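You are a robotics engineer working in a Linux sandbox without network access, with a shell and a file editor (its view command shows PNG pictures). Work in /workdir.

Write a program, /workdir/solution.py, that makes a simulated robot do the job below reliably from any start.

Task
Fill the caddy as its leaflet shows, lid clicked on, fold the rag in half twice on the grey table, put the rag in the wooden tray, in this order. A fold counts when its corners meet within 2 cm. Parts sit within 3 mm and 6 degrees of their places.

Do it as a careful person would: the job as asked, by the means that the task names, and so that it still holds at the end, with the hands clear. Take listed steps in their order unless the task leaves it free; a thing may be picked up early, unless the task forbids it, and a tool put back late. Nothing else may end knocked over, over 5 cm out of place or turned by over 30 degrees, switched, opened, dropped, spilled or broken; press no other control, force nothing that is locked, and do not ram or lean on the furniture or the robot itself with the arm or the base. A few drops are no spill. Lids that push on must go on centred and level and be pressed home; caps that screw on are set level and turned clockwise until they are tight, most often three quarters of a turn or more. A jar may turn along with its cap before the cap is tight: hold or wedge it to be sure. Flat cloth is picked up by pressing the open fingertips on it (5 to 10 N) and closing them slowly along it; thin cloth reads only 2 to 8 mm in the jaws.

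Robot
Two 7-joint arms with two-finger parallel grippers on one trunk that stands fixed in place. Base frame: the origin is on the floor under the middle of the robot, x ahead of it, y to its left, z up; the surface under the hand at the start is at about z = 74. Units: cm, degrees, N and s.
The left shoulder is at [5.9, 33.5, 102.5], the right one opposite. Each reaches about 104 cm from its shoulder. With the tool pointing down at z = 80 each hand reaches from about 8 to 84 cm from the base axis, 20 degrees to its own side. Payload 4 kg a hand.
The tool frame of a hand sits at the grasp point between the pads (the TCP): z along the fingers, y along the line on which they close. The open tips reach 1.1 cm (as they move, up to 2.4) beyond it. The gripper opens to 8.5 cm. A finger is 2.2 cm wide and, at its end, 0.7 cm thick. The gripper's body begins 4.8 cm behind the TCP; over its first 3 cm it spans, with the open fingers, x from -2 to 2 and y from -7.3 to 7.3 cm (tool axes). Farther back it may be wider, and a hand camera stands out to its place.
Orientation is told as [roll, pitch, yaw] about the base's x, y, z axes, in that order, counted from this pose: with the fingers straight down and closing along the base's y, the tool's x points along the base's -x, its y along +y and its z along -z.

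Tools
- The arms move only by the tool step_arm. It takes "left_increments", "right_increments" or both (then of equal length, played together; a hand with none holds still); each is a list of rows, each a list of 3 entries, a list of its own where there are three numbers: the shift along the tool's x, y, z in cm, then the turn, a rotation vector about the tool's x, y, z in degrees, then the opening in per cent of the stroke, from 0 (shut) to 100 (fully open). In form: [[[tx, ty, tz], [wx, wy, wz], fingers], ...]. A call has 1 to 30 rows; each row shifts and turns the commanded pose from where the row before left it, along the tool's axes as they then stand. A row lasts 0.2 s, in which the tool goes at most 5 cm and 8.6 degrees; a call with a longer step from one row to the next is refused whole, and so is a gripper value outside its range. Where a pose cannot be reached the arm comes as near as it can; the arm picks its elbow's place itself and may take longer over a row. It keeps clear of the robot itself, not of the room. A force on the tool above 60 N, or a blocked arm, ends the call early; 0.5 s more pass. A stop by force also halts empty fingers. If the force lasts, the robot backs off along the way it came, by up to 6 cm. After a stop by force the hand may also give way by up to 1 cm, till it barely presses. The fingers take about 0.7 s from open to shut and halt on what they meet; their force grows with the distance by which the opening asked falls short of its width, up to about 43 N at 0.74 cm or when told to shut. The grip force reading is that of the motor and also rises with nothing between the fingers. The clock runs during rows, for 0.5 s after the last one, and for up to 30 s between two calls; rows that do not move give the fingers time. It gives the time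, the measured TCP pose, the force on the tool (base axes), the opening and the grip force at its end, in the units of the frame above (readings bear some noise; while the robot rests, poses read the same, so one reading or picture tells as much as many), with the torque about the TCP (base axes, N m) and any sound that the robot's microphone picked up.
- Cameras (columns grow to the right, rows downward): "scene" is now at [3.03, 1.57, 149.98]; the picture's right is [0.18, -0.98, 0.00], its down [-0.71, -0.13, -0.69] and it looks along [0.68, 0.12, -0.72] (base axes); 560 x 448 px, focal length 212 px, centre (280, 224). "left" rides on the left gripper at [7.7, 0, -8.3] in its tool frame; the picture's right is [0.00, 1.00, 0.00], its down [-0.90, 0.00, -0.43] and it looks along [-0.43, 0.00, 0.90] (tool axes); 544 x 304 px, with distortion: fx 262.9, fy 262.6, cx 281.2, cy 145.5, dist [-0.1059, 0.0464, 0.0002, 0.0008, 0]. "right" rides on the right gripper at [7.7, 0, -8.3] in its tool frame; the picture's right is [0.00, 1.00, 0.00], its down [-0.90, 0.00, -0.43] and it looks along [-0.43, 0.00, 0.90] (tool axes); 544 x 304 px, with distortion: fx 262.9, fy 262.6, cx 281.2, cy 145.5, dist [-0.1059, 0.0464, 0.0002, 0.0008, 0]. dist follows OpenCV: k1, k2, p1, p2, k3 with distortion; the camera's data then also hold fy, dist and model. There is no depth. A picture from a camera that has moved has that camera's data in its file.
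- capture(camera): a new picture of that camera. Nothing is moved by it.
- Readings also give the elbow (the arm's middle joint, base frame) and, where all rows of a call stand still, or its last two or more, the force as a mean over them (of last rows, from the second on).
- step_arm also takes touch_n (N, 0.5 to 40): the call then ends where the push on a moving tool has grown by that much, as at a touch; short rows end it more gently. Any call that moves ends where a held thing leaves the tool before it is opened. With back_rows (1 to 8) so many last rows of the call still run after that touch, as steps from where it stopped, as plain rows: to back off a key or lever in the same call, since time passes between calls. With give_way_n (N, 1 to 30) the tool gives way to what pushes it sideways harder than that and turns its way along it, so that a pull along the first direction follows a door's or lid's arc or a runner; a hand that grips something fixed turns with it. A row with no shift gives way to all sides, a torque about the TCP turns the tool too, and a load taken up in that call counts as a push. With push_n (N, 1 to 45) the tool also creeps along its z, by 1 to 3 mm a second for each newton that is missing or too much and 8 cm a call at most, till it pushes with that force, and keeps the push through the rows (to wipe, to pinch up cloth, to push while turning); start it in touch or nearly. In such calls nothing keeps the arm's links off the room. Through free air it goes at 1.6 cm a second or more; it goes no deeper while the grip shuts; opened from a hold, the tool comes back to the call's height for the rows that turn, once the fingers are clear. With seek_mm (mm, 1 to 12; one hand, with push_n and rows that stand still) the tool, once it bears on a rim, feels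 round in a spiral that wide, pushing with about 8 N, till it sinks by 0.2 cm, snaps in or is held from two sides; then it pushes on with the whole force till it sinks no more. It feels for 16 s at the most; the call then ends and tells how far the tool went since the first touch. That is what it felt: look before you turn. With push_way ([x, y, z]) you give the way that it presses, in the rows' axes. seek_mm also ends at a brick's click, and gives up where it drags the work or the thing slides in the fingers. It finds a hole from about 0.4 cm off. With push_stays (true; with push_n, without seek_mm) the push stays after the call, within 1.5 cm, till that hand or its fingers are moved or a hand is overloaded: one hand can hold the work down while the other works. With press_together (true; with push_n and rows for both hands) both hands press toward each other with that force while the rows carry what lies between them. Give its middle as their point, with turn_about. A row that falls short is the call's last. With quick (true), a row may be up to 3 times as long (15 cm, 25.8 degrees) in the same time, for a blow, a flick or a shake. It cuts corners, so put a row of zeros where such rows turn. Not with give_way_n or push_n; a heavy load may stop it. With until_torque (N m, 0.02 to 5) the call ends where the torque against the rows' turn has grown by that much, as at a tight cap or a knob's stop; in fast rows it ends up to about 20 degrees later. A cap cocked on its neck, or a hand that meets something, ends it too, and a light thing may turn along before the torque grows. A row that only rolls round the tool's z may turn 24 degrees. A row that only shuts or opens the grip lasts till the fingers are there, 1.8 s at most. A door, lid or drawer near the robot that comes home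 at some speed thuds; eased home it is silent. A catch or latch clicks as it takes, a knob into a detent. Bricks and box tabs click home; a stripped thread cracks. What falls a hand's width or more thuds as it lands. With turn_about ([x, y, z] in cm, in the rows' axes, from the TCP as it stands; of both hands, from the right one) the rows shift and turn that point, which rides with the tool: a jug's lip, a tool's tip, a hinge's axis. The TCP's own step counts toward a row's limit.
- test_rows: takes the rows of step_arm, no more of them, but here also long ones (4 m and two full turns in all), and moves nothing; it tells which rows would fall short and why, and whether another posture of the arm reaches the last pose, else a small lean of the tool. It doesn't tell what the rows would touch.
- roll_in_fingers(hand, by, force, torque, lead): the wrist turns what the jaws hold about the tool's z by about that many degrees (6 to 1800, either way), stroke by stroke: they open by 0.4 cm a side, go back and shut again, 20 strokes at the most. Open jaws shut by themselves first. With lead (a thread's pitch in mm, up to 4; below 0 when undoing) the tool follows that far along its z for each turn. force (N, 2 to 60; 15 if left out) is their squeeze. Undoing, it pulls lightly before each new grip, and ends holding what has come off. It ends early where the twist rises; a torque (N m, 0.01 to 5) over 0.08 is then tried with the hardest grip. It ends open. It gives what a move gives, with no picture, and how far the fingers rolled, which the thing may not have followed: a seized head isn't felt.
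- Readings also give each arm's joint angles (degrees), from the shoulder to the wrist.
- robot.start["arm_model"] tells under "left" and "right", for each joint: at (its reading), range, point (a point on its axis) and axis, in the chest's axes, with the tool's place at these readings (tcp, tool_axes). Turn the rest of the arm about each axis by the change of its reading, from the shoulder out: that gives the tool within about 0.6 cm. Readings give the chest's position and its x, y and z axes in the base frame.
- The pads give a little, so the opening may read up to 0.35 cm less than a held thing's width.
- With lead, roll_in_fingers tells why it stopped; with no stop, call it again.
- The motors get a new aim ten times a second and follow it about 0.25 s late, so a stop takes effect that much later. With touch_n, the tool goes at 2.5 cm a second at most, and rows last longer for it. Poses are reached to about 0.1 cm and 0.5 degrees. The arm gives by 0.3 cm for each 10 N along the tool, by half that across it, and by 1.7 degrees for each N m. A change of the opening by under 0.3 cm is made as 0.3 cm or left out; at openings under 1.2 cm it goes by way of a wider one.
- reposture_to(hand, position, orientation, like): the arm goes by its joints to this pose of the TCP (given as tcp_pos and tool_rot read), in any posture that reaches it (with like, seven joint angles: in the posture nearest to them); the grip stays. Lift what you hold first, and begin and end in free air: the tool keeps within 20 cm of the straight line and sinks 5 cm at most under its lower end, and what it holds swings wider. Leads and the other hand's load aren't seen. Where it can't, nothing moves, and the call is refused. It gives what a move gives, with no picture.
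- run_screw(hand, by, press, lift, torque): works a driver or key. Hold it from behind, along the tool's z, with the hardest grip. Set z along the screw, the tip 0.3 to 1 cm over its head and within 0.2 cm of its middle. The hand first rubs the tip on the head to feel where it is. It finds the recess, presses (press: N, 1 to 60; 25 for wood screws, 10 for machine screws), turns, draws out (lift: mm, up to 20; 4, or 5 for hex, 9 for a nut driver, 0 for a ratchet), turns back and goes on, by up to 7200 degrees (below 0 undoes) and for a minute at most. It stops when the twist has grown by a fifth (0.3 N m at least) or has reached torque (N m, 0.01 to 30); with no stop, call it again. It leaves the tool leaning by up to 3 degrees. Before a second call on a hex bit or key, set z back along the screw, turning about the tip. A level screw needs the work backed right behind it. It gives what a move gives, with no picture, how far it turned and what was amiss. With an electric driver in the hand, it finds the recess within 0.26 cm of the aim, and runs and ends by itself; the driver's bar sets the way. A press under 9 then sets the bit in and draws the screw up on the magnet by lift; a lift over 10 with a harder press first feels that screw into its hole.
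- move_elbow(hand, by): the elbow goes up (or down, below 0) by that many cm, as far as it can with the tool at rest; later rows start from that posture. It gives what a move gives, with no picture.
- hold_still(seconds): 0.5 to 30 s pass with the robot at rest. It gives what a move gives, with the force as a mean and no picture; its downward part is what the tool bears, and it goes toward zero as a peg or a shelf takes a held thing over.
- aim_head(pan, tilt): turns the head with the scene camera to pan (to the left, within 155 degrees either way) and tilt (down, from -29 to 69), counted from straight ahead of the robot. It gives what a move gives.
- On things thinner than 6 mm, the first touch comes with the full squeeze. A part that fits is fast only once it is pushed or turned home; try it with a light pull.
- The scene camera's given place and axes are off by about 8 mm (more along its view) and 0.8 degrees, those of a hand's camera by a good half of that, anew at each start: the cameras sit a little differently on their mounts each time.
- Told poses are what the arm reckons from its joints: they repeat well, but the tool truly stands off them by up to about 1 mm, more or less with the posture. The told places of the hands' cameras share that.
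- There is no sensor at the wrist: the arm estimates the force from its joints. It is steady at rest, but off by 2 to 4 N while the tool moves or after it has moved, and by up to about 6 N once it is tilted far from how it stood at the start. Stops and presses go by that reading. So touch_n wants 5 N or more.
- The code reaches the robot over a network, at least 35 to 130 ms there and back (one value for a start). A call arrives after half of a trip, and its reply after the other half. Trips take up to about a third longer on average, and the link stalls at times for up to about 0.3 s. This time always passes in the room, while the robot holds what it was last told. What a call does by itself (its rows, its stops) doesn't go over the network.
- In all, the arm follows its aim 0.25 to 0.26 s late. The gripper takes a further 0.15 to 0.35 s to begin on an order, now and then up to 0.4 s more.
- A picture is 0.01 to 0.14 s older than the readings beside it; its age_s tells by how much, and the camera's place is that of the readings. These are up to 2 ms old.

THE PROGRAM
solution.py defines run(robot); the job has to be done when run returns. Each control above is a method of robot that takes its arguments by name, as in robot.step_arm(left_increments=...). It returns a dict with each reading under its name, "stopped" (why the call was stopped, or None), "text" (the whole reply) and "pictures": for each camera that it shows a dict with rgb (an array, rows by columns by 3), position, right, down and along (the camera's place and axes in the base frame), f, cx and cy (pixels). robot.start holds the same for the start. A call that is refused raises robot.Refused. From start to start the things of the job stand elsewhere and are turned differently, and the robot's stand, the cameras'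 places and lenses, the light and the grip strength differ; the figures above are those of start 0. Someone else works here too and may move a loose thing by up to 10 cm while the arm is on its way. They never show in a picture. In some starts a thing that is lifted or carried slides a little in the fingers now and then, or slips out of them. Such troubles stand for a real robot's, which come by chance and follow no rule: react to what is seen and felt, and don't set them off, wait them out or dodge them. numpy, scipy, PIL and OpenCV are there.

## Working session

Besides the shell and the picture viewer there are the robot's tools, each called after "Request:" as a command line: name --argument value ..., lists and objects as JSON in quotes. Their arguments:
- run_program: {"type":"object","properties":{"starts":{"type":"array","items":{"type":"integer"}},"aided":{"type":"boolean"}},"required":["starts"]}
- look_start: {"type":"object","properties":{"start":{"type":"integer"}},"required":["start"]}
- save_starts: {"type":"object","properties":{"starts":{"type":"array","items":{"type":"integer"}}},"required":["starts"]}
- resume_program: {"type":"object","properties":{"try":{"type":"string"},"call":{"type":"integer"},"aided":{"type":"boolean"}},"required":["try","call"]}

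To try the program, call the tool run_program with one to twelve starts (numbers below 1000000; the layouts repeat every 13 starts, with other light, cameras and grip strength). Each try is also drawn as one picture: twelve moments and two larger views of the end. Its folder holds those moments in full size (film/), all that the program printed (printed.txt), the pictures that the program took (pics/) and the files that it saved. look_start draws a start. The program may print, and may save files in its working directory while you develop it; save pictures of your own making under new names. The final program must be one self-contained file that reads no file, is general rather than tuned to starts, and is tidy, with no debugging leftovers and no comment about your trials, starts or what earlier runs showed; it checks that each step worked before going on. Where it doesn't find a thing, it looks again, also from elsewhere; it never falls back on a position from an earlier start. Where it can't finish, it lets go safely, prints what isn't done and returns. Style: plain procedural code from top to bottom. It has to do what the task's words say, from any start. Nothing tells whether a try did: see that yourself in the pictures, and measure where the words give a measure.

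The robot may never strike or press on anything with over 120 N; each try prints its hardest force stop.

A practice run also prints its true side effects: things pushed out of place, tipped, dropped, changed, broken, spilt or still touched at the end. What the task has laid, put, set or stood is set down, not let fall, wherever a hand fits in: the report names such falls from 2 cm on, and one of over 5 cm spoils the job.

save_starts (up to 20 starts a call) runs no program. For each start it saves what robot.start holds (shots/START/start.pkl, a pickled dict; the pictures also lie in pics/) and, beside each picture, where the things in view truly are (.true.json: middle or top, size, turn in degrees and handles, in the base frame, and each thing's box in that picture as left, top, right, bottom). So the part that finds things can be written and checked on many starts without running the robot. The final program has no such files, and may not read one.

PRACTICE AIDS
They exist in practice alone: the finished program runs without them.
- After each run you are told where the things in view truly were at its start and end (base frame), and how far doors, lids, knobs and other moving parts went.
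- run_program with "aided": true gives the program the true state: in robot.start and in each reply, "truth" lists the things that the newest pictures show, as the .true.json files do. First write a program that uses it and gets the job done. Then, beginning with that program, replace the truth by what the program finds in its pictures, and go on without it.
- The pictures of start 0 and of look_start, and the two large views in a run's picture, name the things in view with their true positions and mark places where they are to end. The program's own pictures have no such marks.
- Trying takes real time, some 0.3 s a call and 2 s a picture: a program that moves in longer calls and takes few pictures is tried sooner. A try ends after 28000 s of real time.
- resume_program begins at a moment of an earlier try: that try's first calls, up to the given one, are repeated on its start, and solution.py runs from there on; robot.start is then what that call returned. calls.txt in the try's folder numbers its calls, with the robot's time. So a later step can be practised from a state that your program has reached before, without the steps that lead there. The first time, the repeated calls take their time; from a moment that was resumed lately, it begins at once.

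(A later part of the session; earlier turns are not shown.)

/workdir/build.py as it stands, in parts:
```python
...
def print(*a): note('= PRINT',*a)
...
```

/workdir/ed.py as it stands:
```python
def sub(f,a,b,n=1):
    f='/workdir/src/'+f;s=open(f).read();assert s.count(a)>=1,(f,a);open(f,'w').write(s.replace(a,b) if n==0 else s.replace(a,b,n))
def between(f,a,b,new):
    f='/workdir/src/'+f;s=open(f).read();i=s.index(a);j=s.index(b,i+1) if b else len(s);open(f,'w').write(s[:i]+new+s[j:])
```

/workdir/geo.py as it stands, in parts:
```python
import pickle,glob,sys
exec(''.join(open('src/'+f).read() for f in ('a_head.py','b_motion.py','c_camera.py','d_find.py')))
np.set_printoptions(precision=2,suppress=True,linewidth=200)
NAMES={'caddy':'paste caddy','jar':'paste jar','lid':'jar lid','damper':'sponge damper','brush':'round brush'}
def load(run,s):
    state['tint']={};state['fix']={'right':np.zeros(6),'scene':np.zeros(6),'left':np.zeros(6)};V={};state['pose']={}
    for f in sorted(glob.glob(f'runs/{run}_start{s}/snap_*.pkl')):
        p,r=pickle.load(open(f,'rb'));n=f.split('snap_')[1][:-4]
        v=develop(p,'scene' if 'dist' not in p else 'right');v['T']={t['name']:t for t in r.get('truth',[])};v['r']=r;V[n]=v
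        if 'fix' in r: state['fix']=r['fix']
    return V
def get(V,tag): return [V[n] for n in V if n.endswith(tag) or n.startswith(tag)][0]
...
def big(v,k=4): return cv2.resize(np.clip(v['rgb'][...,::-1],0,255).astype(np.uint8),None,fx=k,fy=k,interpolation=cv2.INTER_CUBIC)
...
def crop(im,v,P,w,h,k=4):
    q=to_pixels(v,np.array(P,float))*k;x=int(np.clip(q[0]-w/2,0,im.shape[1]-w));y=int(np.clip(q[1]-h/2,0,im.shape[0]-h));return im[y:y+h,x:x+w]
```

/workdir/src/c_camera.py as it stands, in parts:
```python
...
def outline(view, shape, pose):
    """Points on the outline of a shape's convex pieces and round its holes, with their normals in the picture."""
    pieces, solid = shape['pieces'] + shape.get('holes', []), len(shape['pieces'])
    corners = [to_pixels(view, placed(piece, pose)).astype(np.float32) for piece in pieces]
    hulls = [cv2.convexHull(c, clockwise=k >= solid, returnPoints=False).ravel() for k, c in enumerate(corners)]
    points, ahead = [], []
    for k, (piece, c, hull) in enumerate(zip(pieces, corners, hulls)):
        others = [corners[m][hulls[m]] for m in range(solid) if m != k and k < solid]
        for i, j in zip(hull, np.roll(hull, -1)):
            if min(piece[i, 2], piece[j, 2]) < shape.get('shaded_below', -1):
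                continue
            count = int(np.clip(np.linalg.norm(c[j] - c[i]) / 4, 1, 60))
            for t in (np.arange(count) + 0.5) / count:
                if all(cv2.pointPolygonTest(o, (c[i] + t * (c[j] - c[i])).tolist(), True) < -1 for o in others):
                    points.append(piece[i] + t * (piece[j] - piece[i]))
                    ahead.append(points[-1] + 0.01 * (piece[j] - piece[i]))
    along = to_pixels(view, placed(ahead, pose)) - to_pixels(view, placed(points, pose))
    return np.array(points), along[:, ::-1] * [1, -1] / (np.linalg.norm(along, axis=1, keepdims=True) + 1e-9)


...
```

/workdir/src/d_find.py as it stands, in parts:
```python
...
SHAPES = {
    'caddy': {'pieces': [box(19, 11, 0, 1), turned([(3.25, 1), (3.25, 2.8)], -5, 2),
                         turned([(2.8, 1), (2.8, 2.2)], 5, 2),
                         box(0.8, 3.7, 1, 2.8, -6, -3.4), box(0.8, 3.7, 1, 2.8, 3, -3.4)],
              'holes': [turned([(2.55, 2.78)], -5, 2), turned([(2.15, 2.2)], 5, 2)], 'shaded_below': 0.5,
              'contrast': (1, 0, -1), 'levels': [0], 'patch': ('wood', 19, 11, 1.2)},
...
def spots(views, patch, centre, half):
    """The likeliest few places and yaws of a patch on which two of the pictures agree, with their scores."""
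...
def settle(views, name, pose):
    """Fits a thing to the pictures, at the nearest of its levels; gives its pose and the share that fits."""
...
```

```bash
cd /workdir && for s in 55 58 61 63; do grep -hE '^(==|!!|= (END|touch|SEEK|PRINT|check|tipped|stand))' runs/034_start$s/log.txt | cut -c1-150 | grep -v '^= check' ; done; grep -h CRASH runs/034_start55/log.txt;  grep -hE '^=' runs/034_start55/log.txt | sed -n 2,14p | cut -c1-100; for s in 65 66 69 70; do grep -hE '^(==|!!|= (END|PRINT|tipped|stand))' runs/034_start$s/log.txt | cut -c1-130 | head -22; done
```

```text
== start 55
= PRINT Trying again: the jaws missed the jar
!! CRASH ", line 317, in match |     points, normals = outline(view, shape, pose) |                       ~~~~~~~^^^^^^^^^^^^^^^^^^^ |   File "solutio
== start 58
= touch jar [ 0.01 -0.05  0.09] [2.2, 0.1, 2.7] False
= touch lid [ 0.06 -0.05  0.31] [1.2, 0.1, 4.0] False
= touch damper [-0.02 -0.    0.06] [0.5, -0.6, 3.6] True
= touch damper [0.   0.01 0.11] [1.1, 0.3, 3.0] True
= touch brush [ 0.   -0.01  0.09] [0.8, -0.4, 4.7] True
= END jar [ 0.   -0.14 -0.  ] -1.0 lid [-5.    1.86  1.  ] damper [ 0.04  0.04 -0.  ] brush [ 0.05 -0.12 -0.  ] 0.0
== start 61
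= touch jar [0.01 0.1  0.09] [-1.0, 1.0, 0.2] False
= touch lid [-0.01 -0.06  0.22] [0.0, -0.6, -1.6] False
= touch damper [0.01 0.03 0.12] [-1.4, -1.0, -0.1] True
= touch brush [0.03 0.04 0.14] [-0.8, 0.1, -0.4] True
= END jar [ 0.08  0.02 -0.  ] 1.0 lid [-4.92  2.02  1.  ] damper [-0.02  0.06 -0.  ] brush [-0.04  0.05 -0.  ] 0.0
== start 63
= touch jar [0.01 0.04 0.1 ] [0.6, 0.1, 1.8] False
= touch lid [ 0.02 -0.03  0.28] [0.0, 0.7, 1.2] False
= touch damper [-0.02 -0.06  0.06] [1.5, 1.0, 3.0] True
= touch brush [0.07 0.01 0.21] [-0.6, 1.6, 1.7] True
= END jar [ 0.02  0.01 -0.  ] -1.0 lid [-4.98  2.01  1.  ] damper [-0.11  0.01 -0.  ] brush [-0.18 -0.05 -0.  ] 0.0
!! CRASH ", line 317, in match |     points, normals = outline(view, shape, pose) |                       ~~~~~~~^^^^^^^^^^^^^^^^^^^ |   File "solution.py", line 295, in outline |     along = to_pixels(view, placed(ahead, pose)) - to_pixels(view, placed(points, pose)) |                             ~~~~~~^^^^^^^^^^^^^ |   File "solution.py", line 276, in placed |     return Rotation.from_euler('xyz', pose[3:], degrees=True).apply(points) + pose[:3] |            ~~~~~~~~~~~~~~~~~~~~~~~~~~~~~~~~~~~~~~~~~~~~~~~~~~~~~~~~^^^^^^^^ |   File "scipy/spatial/transform/_rotation.pyx", line 2580, in scipy.spatial.transform._rotation.Rotation.apply | ValueError: Expected input of shape (3,) or (P, 3), got (0,). | 
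= middle [55.93  4.49 74.  ] [56.0, 3.4, 74.1]
= fit 3 caddy search 0.95 err [-0.31  0.32  0.  ] -0.1
= calib [-0.32 -0.28 -0.15 -0.03 -0.03 -0.15] [0.97 0.96 0.97 0.99 0.99]
= fit 6 caddy calib 0.00 err [-0.05 -0.05  0.  ] -0.2
= fit 6 jar search 0.32 err [  7.05 -16.15   0.  ] -69.0
= fit 6 lid search 0.63 err [ 0.03 -0.07  0.  ] -120.0
= fit 6 damper search 0.91 err [ 0.03 -0.11  0.  ] 163.0
= fit 6 brush search 0.82 err [ 0.08 -0.11 -0.05] 0.2
= fit 7 jar label 0.00 err [ -0.3  -17.54   0.  ] -69.0
= plan jar [  2.4 180.   20.  116.8]
= fit 8 jar  0.04 err [16.99  5.41  1.  ] -69.0
= fit 8 jar search 0.24 err [ 4.62 11.07  1.  ] -69.0
= fit 9 jar label 0.12 err [ 7.3  -8.82  1.  ] -69.0
== start 65
= PRINT Trying again: test drop
= tipped 12 jar 0.99 err [ 0.01 -0.06  0.09] tilt 93 at -137 true 90 -45.0 [73.0, 79.9]
= stand jar [ -2.8  223.49  60.   330.   -28.  ]
= PRINT Trying again: the jaws missed the jar
= tipped 15 jar 1.15 err [-0.06 -0.01  0.03] tilt 92 at -139 true 90 -49.0 [73.0, 79.9]
= stand jar [  -inf  40.91 -30.   150.    58.  ]
= PRINT Trying again: the tipped jar is out of reach
= tipped 18 jar 1.02 err [-0.04  0.02  0.08] tilt 93 at -139 true 90 -49.0 [73.0, 79.9]
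= stand jar [  -inf  41.12 -30.   150.    58.  ]
= PRINT Trying again: the tipped jar is out of reach
= tipped 21 jar 1.02 err [-0.02  0.    0.07] tilt 93 at -139 true 90 -49.0 [73.0, 79.9]
= stand jar [  -inf  41.04 -30.   150.    58.  ]
= PRINT Trying again: the tipped jar is out of reach
= tipped 24 jar 0.95 err [ 0.03 -0.01  0.18] tilt 94 at -140 true 90 -49.0 [73.0, 79.9]
= stand jar [  -inf  40.06 -30.   150.    58.  ]
= PRINT Trying again: the tipped jar is out of reach
!! GAVE UP the jar is not in its place
= END jar [-1.87  7.65 -1.5 ] 39.0 lid [ 1.7  31.36 -5.1 ] damper [-9.64 19.98 -1.  ] brush [ 2.89 17.41 -0.7 ] 43.0
== start 66
!!  t=76.5  | r [52.23 -36.29 84.45] [-5.4 47.2 172.4] F[-1.9 -3.0 1.0] w4.99 J[-40 46 -45 145 -22 -53 35]  ['right hand out of re
= PRINT Trying again: a pose is out of reach
= tipped 12 jar 1.10 err [ 0.26  0.46 -0.28] tilt 16 at -118 true 0 4.0 [74.0, 80.0]
= stand jar [  1.1   61.55 -15.    75.     0.74]
= tipped 15 jar 1.05 err [ 0.3   0.62 -0.15] tilt 20 at -116 true 0 17.0 [74.0, 80.0]
= stand jar [  0.99  63.69 -18.    75.     2.22]
= tipped 18 jar 1.06 err [-0.46  0.09 -0.3 ] tilt 16 at -13 true 0 33.0 [74.0, 80.0]
= stand jar [  1.2  167.34   3.   180.    19.5 ]
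= tipped 21 jar 1.07 err [-0.47  0.17 -0.28] tilt 18 at -17 true 0 46.0 [74.0, 80.0]
= stand jar [  0.23 162.91  21.   180.    39.26]
= PRINT Trying again: the jar does not stand
= tipped 24 jar 1.05 err [ 0.31  0.63 -0.19] tilt 22 at -116 true 0 63.0 [74.0, 80.0]
= stand jar [  0.94  64.18 -21.    75.     1.44]
= tipped 27 jar 1.06 err [-0.57  0.03 -0.18] tilt 21 at -4 true 0 74.0 [74.0, 80.0]
= stand jar [  0.8  175.83   9.   180.    30.17]
= tipped 30 jar 1.02 err [ 0.05 -0.13 -0.28] tilt 7 at 104 true 0 79.0 [74.0, 80.0]
= PRINT Trying again: test drop
= tipped 44 damper 0.93 err [-0.08 -0.31 -0.58] tilt 99 at -66 true 0 -59.0 [74.0, 77.4]
= stand damper [ -4.4  114.33 -30.   180.    58.  ]
= PRINT Trying again: the fingers met something beside the damper
!! CRASH ", line 317, in match |     points, normals = outline(view, shape, pose) |                       ~~~~~~~^^^^^^^^^^^^^^^^^
== start 69
= PRINT Trying again: test drop
= tipped 12 jar 0.91 err [ 1.74 -2.17 -3.53] tilt 90 at -93 true 65 24.0 [74.2, 82.9]
= stand jar [ -4.2   87.08 -30.   135.    58.  ]
= PRINT Trying again: the jaws missed the jar
= tipped 15 jar 0.86 err [ 0.21 -1.5  -1.78] tilt 96 at -9 true 64 24.0 [74.2, 82.9]
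= stand jar [ -2.63 170.88 -30.   135.    58.  ]
= PRINT Trying again: the jaws missed the jar
= tipped 18 jar 0.85 err [ 0.33 -1.27 -1.75] tilt 94 at -11 true 59 37.0 [74.4, 82.8]
= stand jar [ -2.46 169.34 -30.   135.    58.  ]
= PRINT Trying again: the jaws missed the jar
= tipped 21 jar 0.77 err [ 0.16 -0.37 -1.34] tilt 130 at -157 true 59 39.0 [74.4, 82.8]
= stand jar [  -inf  22.68 -30.   135.    58.  ]
= PRINT Trying again: the tipped jar is out of reach
= tipped 24 jar 0.79 err [ 1.31 -2.75 -2.64] tilt 92 at 38 true 59 39.0 [74.4, 82.8]
= stand jar [ -3.9  217.63 -30.   135.    58.  ]
= PRINT Trying again: the jaws missed the jar
!! GAVE UP the jar is not in its place
= END jar [0.41 0.61 0.7 ] 17.0 lid [ -8.25 -30.1   -5.1 ] damper [ -3.22 -22.93  -1.  ] brush [-1.38 -8.93 -0.7 ] 176.0
== start 70
!!  t=84.8  | r [45.87 -41.33 84.67] [-12.8 41.9 125.7] F[0.1 -1.2 -1.9] w4.92 J[-37 73 -86 145 110 109 -155]  ['right hand out of
= PRINT Trying again: a pose is out of reach
= tipped 12 jar 1.07 err [ 0.07  0.26 -0.4 ] tilt 7 at -94 true 0 -65.0 [74.0, 80.0]
= PRINT Trying again: the jaws missed the lid
= tipped 23 lid 0.96 err [0.09 0.02 0.2 ] tilt 14 at -40 true 0 -7.0 [74.0, 75.4]
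= stand lid [  1.38 140.17 -12.   195.     2.06]
= tipped 26 lid 0.96 err [0.07 0.02 0.19] tilt 19 at -29 true 0 48.0 [74.0, 75.4]
= stand lid [  0.18 151.43 -18.   195.     1.33]
= tipped 29 lid 0.97 err [0.03 0.01 0.18] tilt 13 at -34 true 0 93.0 [74.0, 75.4]
= stand lid [  0.3  145.85 -12.   195.     0.84]
= tipped 32 lid 0.96 err [0.14 0.02 0.17] tilt 19 at -19 true 0 141.0 [74.0, 75.4]
= stand lid [  0.21 160.51 -18.   195.     0.99]
= PRINT Trying again: the lid does not stand
= tipped 35 lid 0.97 err [0.03 0.01 0.16] tilt 13 at -34 true 0 176.0 [74.0, 75.4]
= stand lid [  0.24 146.19 -12.   195.     0.62]
= tipped 38 lid 0.97 err [0.09 0.04 0.17] tilt 14 at -32 true 0 -135.0 [74.0, 75.4]
= stand lid [  0.22 148.42 -15.   165.    -0.56]
= tipped 41 lid 0.97 err [ 0.04 -0.06  0.19] tilt 15 at -56 true 0 -117.0 [74.0, 75.4]
= stand lid [ -0.6  123.94 -15.   165.    -0.02]
= tipped 44 lid 0.98 err [ 0.06 -0.02  0.15] tilt 13 at -32 true 0 -74.0 [74.0, 75.4]
= stand lid [  0.23 148.25 -12.   195.     1.22]
```

```bash
cd /workdir && python3 - <<'E'
from ed import *
sub('c_camera.py',"    points, ahead = [], []\n","    points, ahead = [pieces[0][0]], [pieces[0][0]]\n")
E
rm -f v/a.png; cat > g17.py <<'E'
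from geo import *
ims=[]
for s,i,name in ((65,10,'jar'),(66,10,'jar'),(69,10,'jar'),(69,19,'jar'),(66,42,'damper'),(70,21,'lid')):
    V=load('034',s);row=[]
    for k in range(3):
        v=get(V,'%02d'%(i+k));t=v['T'].get(NAMES[name]);row.append(crop(big(v,2),v,t['centre'],260,260,2))
    ims.append(np.hstack(row))
V=load('034',55);print(list(V))
vs=[get(V,'02'),get(V,'03')]
for p,sc in spots(vs,SHAPES['jar']['patch'],np.array([62,-26,74]),40): print(p,sc,settle(vs,'jar',p))
cv2.imwrite('v/a.png',np.vstack([np.hstack(ims[i:i+2]) for i in (0,2,4)]+[cv2.resize(np.hstack([big(v,2) for v in vs]),(1560,436))]))
E
python3 g17.py; grep -E 'tipped|PRINT' runs/034_start70/log.txt | tail -n +22 | cut -c1-120 | head -30
```

```text
['01_run', '02_lookout_pictures', '03_lookout_pictures', '04_calibrate', '05_calibrate', '06_calibrate', '07_read_label', '08_hover_over', '09_read_label', '10_hover_over', '11_read_label', '12_hover_over', '13_read_label', '14_hover_over', '15_find_tipped', '16_find_tipped', '17_find_tipped']
[ 39.  -45.2  74.    0.    0.    0. ] 0.6318858 (array([ 37.56, -44.76,  75.  ,   0.  ,   0.  ,   0.  ]), np.float64(0.14285714285714285))
[ 71.  -19.8  74.    0.    0.    0. ] 0.57234484 (array([ 71. , -19.8,  74. ,   0. ,   0. ,   0. ]), np.float64(0.0))
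[ 39. -12.  74.   0.   0.   0.] 0.56336933 (array([ 38.86, -12.08,  74.  ,   0.  ,   0.  ,   0.  ]), np.float64(0.061224489795918366))
[ 83.8 -31.6  74.    0.    0.    0. ] 0.5510826 (array([ 80.6 , -31.06,  75.  ,   0.  ,   0.  ,   0.  ]), np.float64(0.0))
= tipped 32 lid 0.96 err [0.14 0.02 0.17] tilt 19 at -19 true 0 141.0 [74.0, 75.4]
= PRINT Trying again: the lid does not stand
  picture 33 find_tipped
  picture 34 find_tipped
  picture 35 find_tipped
= tipped 35 lid 0.97 err [0.03 0.01 0.16] tilt 13 at -34 true 0 176.0 [74.0, 75.4]
  picture 36 find_tipped
  picture 37 find_tipped
  picture 38 find_tipped
= tipped 38 lid 0.97 err [0.09 0.04 0.17] tilt 14 at -32 true 0 -135.0 [74.0, 75.4]
  picture 39 find_tipped
  picture 40 find_tipped
  picture 41 find_tipped
= tipped 41 lid 0.97 err [ 0.04 -0.06  0.19] tilt 15 at -56 true 0 -117.0 [74.0, 75.4]
  picture 42 find_tipped
  picture 43 find_tipped
  picture 44 find_tipped
= tipped 44 lid 0.98 err [ 0.06 -0.02  0.15] tilt 13 at -32 true 0 -74.0 [74.0, 75.4]
= PRINT Trying again: the lid does not stand
  picture 45 find_tipped
  picture 46 find_tipped
  picture 47 find_tipped
= tipped 47 lid 0.99 err [0.05 0.04 0.18] tilt 19 at -21 true 0 -27.0 [74.0, 75.4]
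  picture 48 find_tipped
  picture 49 find_tipped
  picture 50 find_tipped
= tipped 50 lid 0.96 err [ 0.08 -0.05  0.17] tilt 19 at -22 true 0 6.0 [74.0, 75.4]
  picture 51 find_tipped
  picture 52 find_tipped
  picture 53 find_tipped
```

View /workdir/v/a.png

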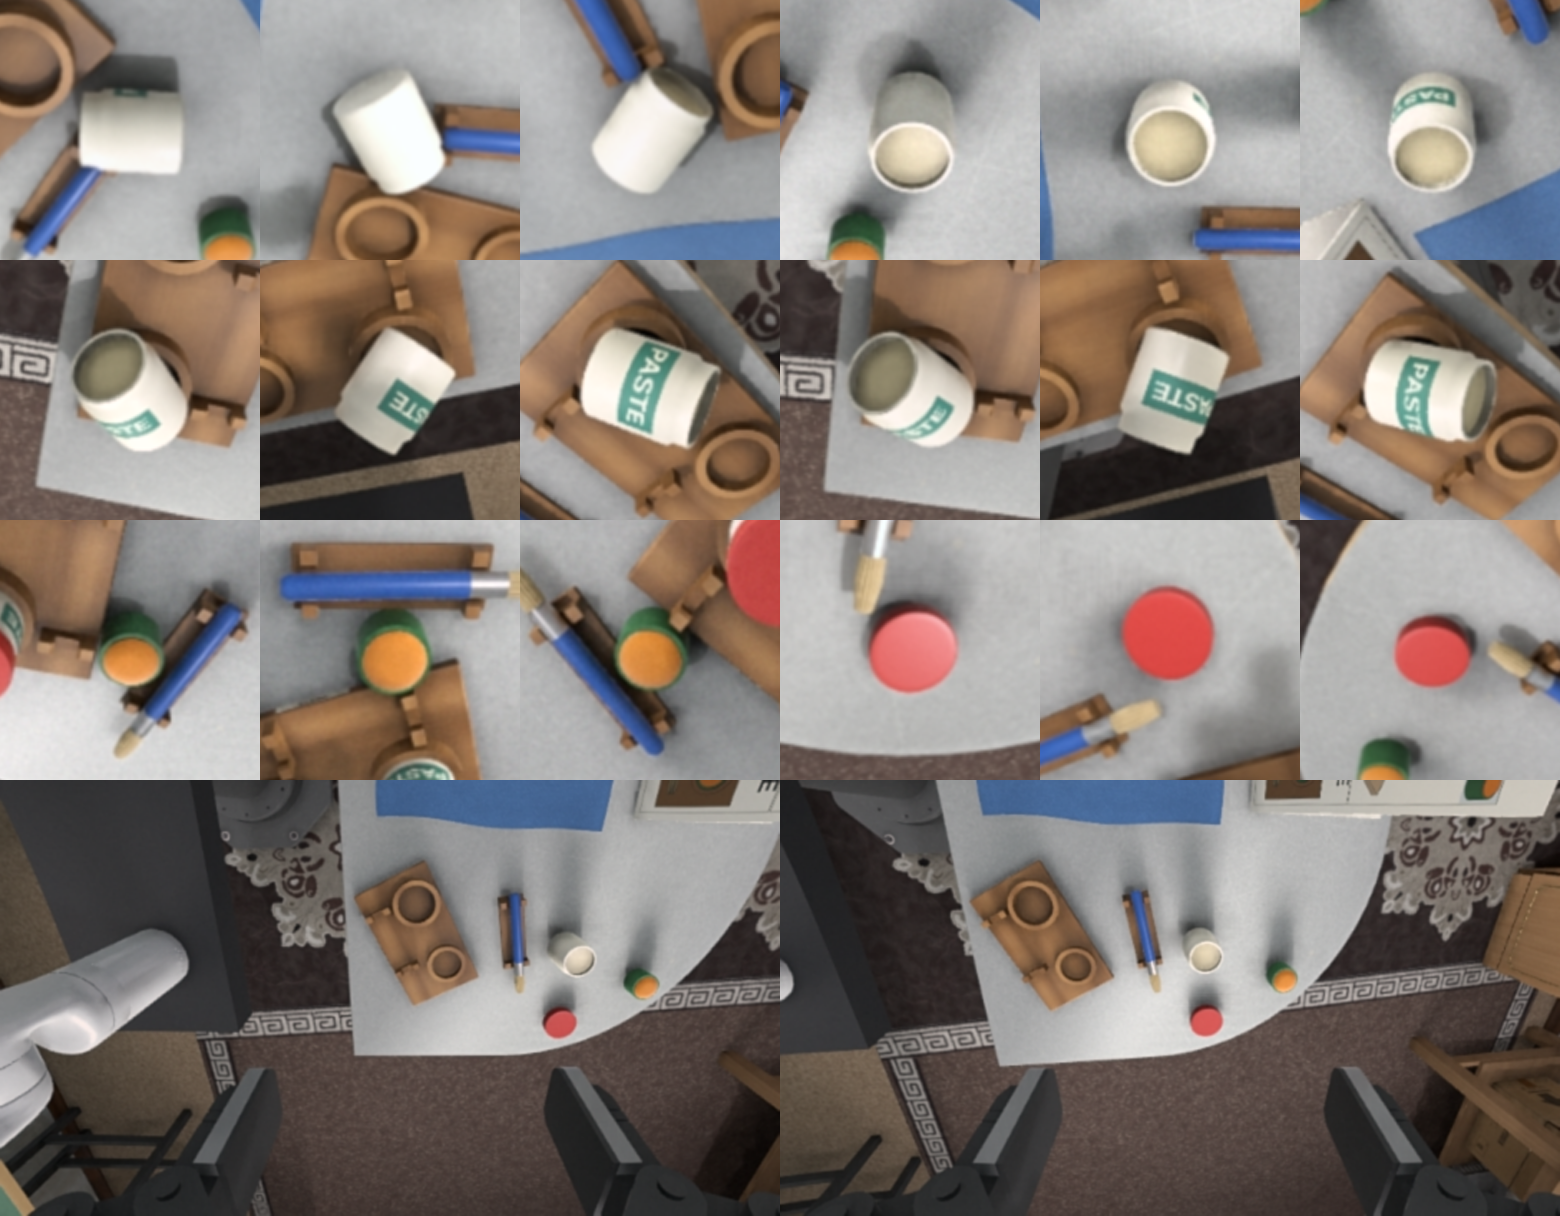

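```bash
cd /workdir && ls && wc -l src/*.py && cat src/a_head.py src/b_motion.py
```

```text
build.py
cad1.py
cl2.py
cl3.py
cl4.py
cl5.py
cl6.py
cl7.py
cl8.py
cl9.py
cloth.py
col.py
ed.py
fix029.pkl
g10.py
g11.py
g12.py
g13.py
g14.py
g15.py
g16.py
g17.py
g2.py
g3.py
g4.py
g5.py
g6.py
g7.py
g8.py
g9.py
geo.py
grid.py
kin.py
lg.sh
lib0.py
lib1.py
lib2.py
main.py
mock.py
mock2.py
mont.py
pics
pm.py
rel.py
runs
shots
sm.py
solution.py
src
start0
t1.py
t2.py
t3.py
v
vis0.py
x1.py
x2.py
   47 src/a_head.py
  117 src/b_motion.py
  184 src/c_camera.py
  190 src/d_find.py
  357 src/e_caddy.py
   40 src/y_debug.py
   30 src/z_run.py
  965 total
"""Fill the paste caddy, fold the rag in half twice and lay it in the wooden tray.

The right hand's camera measures the things by fitting their outlines to its pictures.
Lengths are in cm and angles in degrees, in the robot's base frame.
"""
import cv2
import numpy as np
from scipy.optimize import least_squares
from scipy.spatial.transform import Rotation

X, Y, Z = np.eye(3)
HANDS = ('left', 'right')
TABLE = 74.0
SHOULDER = {'left': np.array([5.9, 33.5, 102.5]), 'right': np.array([5.9, -33.5, 102.5])}
WRIST = 30.9                            # from the TCP back to the wrist's centre
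STROKE = 8.52                           # the jaws' widest opening
SHUT_TIPS = np.array([0, 0, 2.42])      # the shut fingertips, in tool axes
CAMERA = np.array([7.7, 0, -8.3])       # a hand's camera, in tool axes

state = {}


class Trouble(Exception):
    """A step cannot be finished."""


def about(axis, angle):
    return Rotation.from_rotvec(np.asarray(axis, float) * np.radians(angle)).as_matrix()


def unit(v):
    return v / np.linalg.norm(v)


def flat(p):
    """The point on the table under p."""
    return np.array([p[0], p[1], TABLE])


def bearing(v):
    return np.degrees(np.arctan2(v[1], v[0]))


def wrap(angle):
    return (angle + 180) % 360 - 180


# ---------------------------------------------------------------- moving the arms

def pointing(yaw, pitch=0.0):
    """Tool axes with the fingers down; a pitch above 0 points them toward the camera's side."""
    return about(Z, yaw) @ about(Y, pitch) @ np.diag([-1.0, 1, -1])


def tool(hand):
    """The TCP's place and axes."""
    turn = Rotation.from_euler('xyz', state['reply'][hand + '_tool_rot'], degrees=True)
    return np.array(state['reply'][hand + '_tcp_pos'], float), turn.as_matrix() @ pointing(0)


def width(hand):
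    return state['reply'][hand + '_width']


def tip_length(opening):
    """How far the fingertips reach beyond the TCP at that opening."""
    return np.interp(opening, [0, 1.73, 3.44, 5.12, 6.84, STROKE], [2.42, 2.44, 2.33, 2.08, 1.68, 1.09])


def easy_yaw(hand, position):
    """The yaw that leaves the wrist's last joint in the middle of its range."""
    return 180 + bearing(position - SHOULDER[hand])


def attitude(hand, position, axes):
    """The tool's lean, as a rotation vector, and its yaw, counted within the wrist's range."""
    lean = np.degrees(np.cross(-Z, axes[:, 2]) / np.sinc(np.arccos(np.clip(-axes[2, 2], -1, 1)) / np.pi))
    yaw, middle = bearing(about(lean, -1) @ axes[:, 1]) - 90, easy_yaw(hand, position)
    return np.r_[lean, middle + wrap(yaw - middle)]


def stretch(hand, position, axes):
    """The distance from the shoulder to the wrist's centre."""
    return np.linalg.norm(position - WRIST * axes[:, 2] - SHOULDER[hand])


def within_reach(hand, point, axes, offset=SHUT_TIPS):
    """The tool pose that has a point at this offset, leaned about that point as far as the arm needs."""
    for _ in range(120):
        length = stretch(hand, point - axes @ offset, axes)
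        if 25.5 <= length <= 69:
            break
        to_point = axes @ (offset + WRIST * Z)
        axes = about(unit(np.cross(to_point, point - SHOULDER[hand])), 0.5 if length > 69 else -0.5) @ axes
    return point - axes @ offset, axes


def percent(opening):
    return float(np.clip(opening / STROKE * 100, 0, 100))


def play(rows, **options):
    """Plays each hand's rows; tells whether a touch, where one was asked for, ended them."""
    for first in range(0, len(next(iter(rows.values()))), 30):
        batch = {hand + '_increments': rows[hand][first:first + 30] for hand in rows}
        reply = state['reply'] = state['robot'].step_arm(**batch, **options)
        state['snapped'] = state['snapped'] or 'heard: snap' in reply['text']
        note_call(rows, options)  #dbg
        if reply['stopped'] and {'touch_n', 'seek_mm'} & set(options) and 'left the tool' not in reply['stopped']:
            return True
        if reply['stopped'] or 'out of reach' in reply['text']:
            raise Trouble(reply['stopped'] or 'a pose is out of reach')
    return False


def move(paths, step=4.5, **options):
    """Leads each hand through its list of (position, axes, opening), the hands in step."""
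    rows = {hand: [] for hand in paths}
    now = {hand: tool(hand) for hand in paths}
    for goals in zip(*paths.values()):
        legs = [[np.r_[p[0], attitude(hand, *p[:2])] for p in (now[hand], goal)] for hand, goal in zip(paths, goals)]
        count = 1 + int(max(max(np.linalg.norm((b - a)[:3]) / step,
                                (np.linalg.norm((b - a)[3:6]) + abs(b[6] - a[6])) / 8.4) for a, b in legs))
        for hand, goal, leg in zip(paths, goals, legs):
            state['opening'][hand] = goal[2]
            for between in np.linspace(*leg, count + 1)[1:]:
                position, axes = now[hand]
                now[hand] = between[:3], about(between[3:6], 1) @ pointing(between[6])
                turn = Rotation.from_matrix(axes.T @ now[hand][1]).as_rotvec(degrees=True)
                rows[hand].append([(axes.T @ (now[hand][0] - position)).tolist(), turn.tolist(), percent(goal[2])])
    return play(rows, **options)


def shift(hand, by, step=4.5, **options):
    """Moves a hand in a straight line, with its axes and its opening kept."""
    position, axes = tool(hand)
    return move({hand: [(position + by, axes, state['opening'][hand])]}, step, **options)


def jaws(hands, openings, **options):
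    """Takes the jaws through these openings, one a row, with the hands at rest."""
    state['opening'].update({hand: openings[-1] for hand in hands})
    play({hand: [[[0, 0, 0], [0, 0, 0], percent(opening)] for opening in openings] for hand in hands}, **options)


def unwind(hand, position, yaw=180):
    """Takes an arm by its joints to a plain posture: elbow up, fingers down."""
    side = 1 if hand == 'left' else -1
    swing, twist = -side * bearing(position - SHOULDER[hand]), side * (easy_yaw(hand, position) - yaw)
    state['reply'] = state['robot'].reposture_to(
        hand=hand, position=[float(p) for p in position], orientation=[0, 0, float(wrap(yaw))],
        like=[float(swing), 15, 0, 100, 0, 65, float(np.clip(twist, -170, 170))])
    if state['reply']['stopped']:
        raise Trouble(state['reply']['stopped'])


def travel(position, axes, opening=None):
    """Takes the right hand to a pose by a way that passes over the low things."""
    opening = state['opening']['right'] if opening is None else opening
    here, axes_here = tool('right')
    rise = [(here + Z * (TABLE + 12 - here[2]), axes_here, state['opening']['right'])] if here[2] < TABLE + 12 else []
    move({'right': rise + [(position, axes, opening)]})
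```

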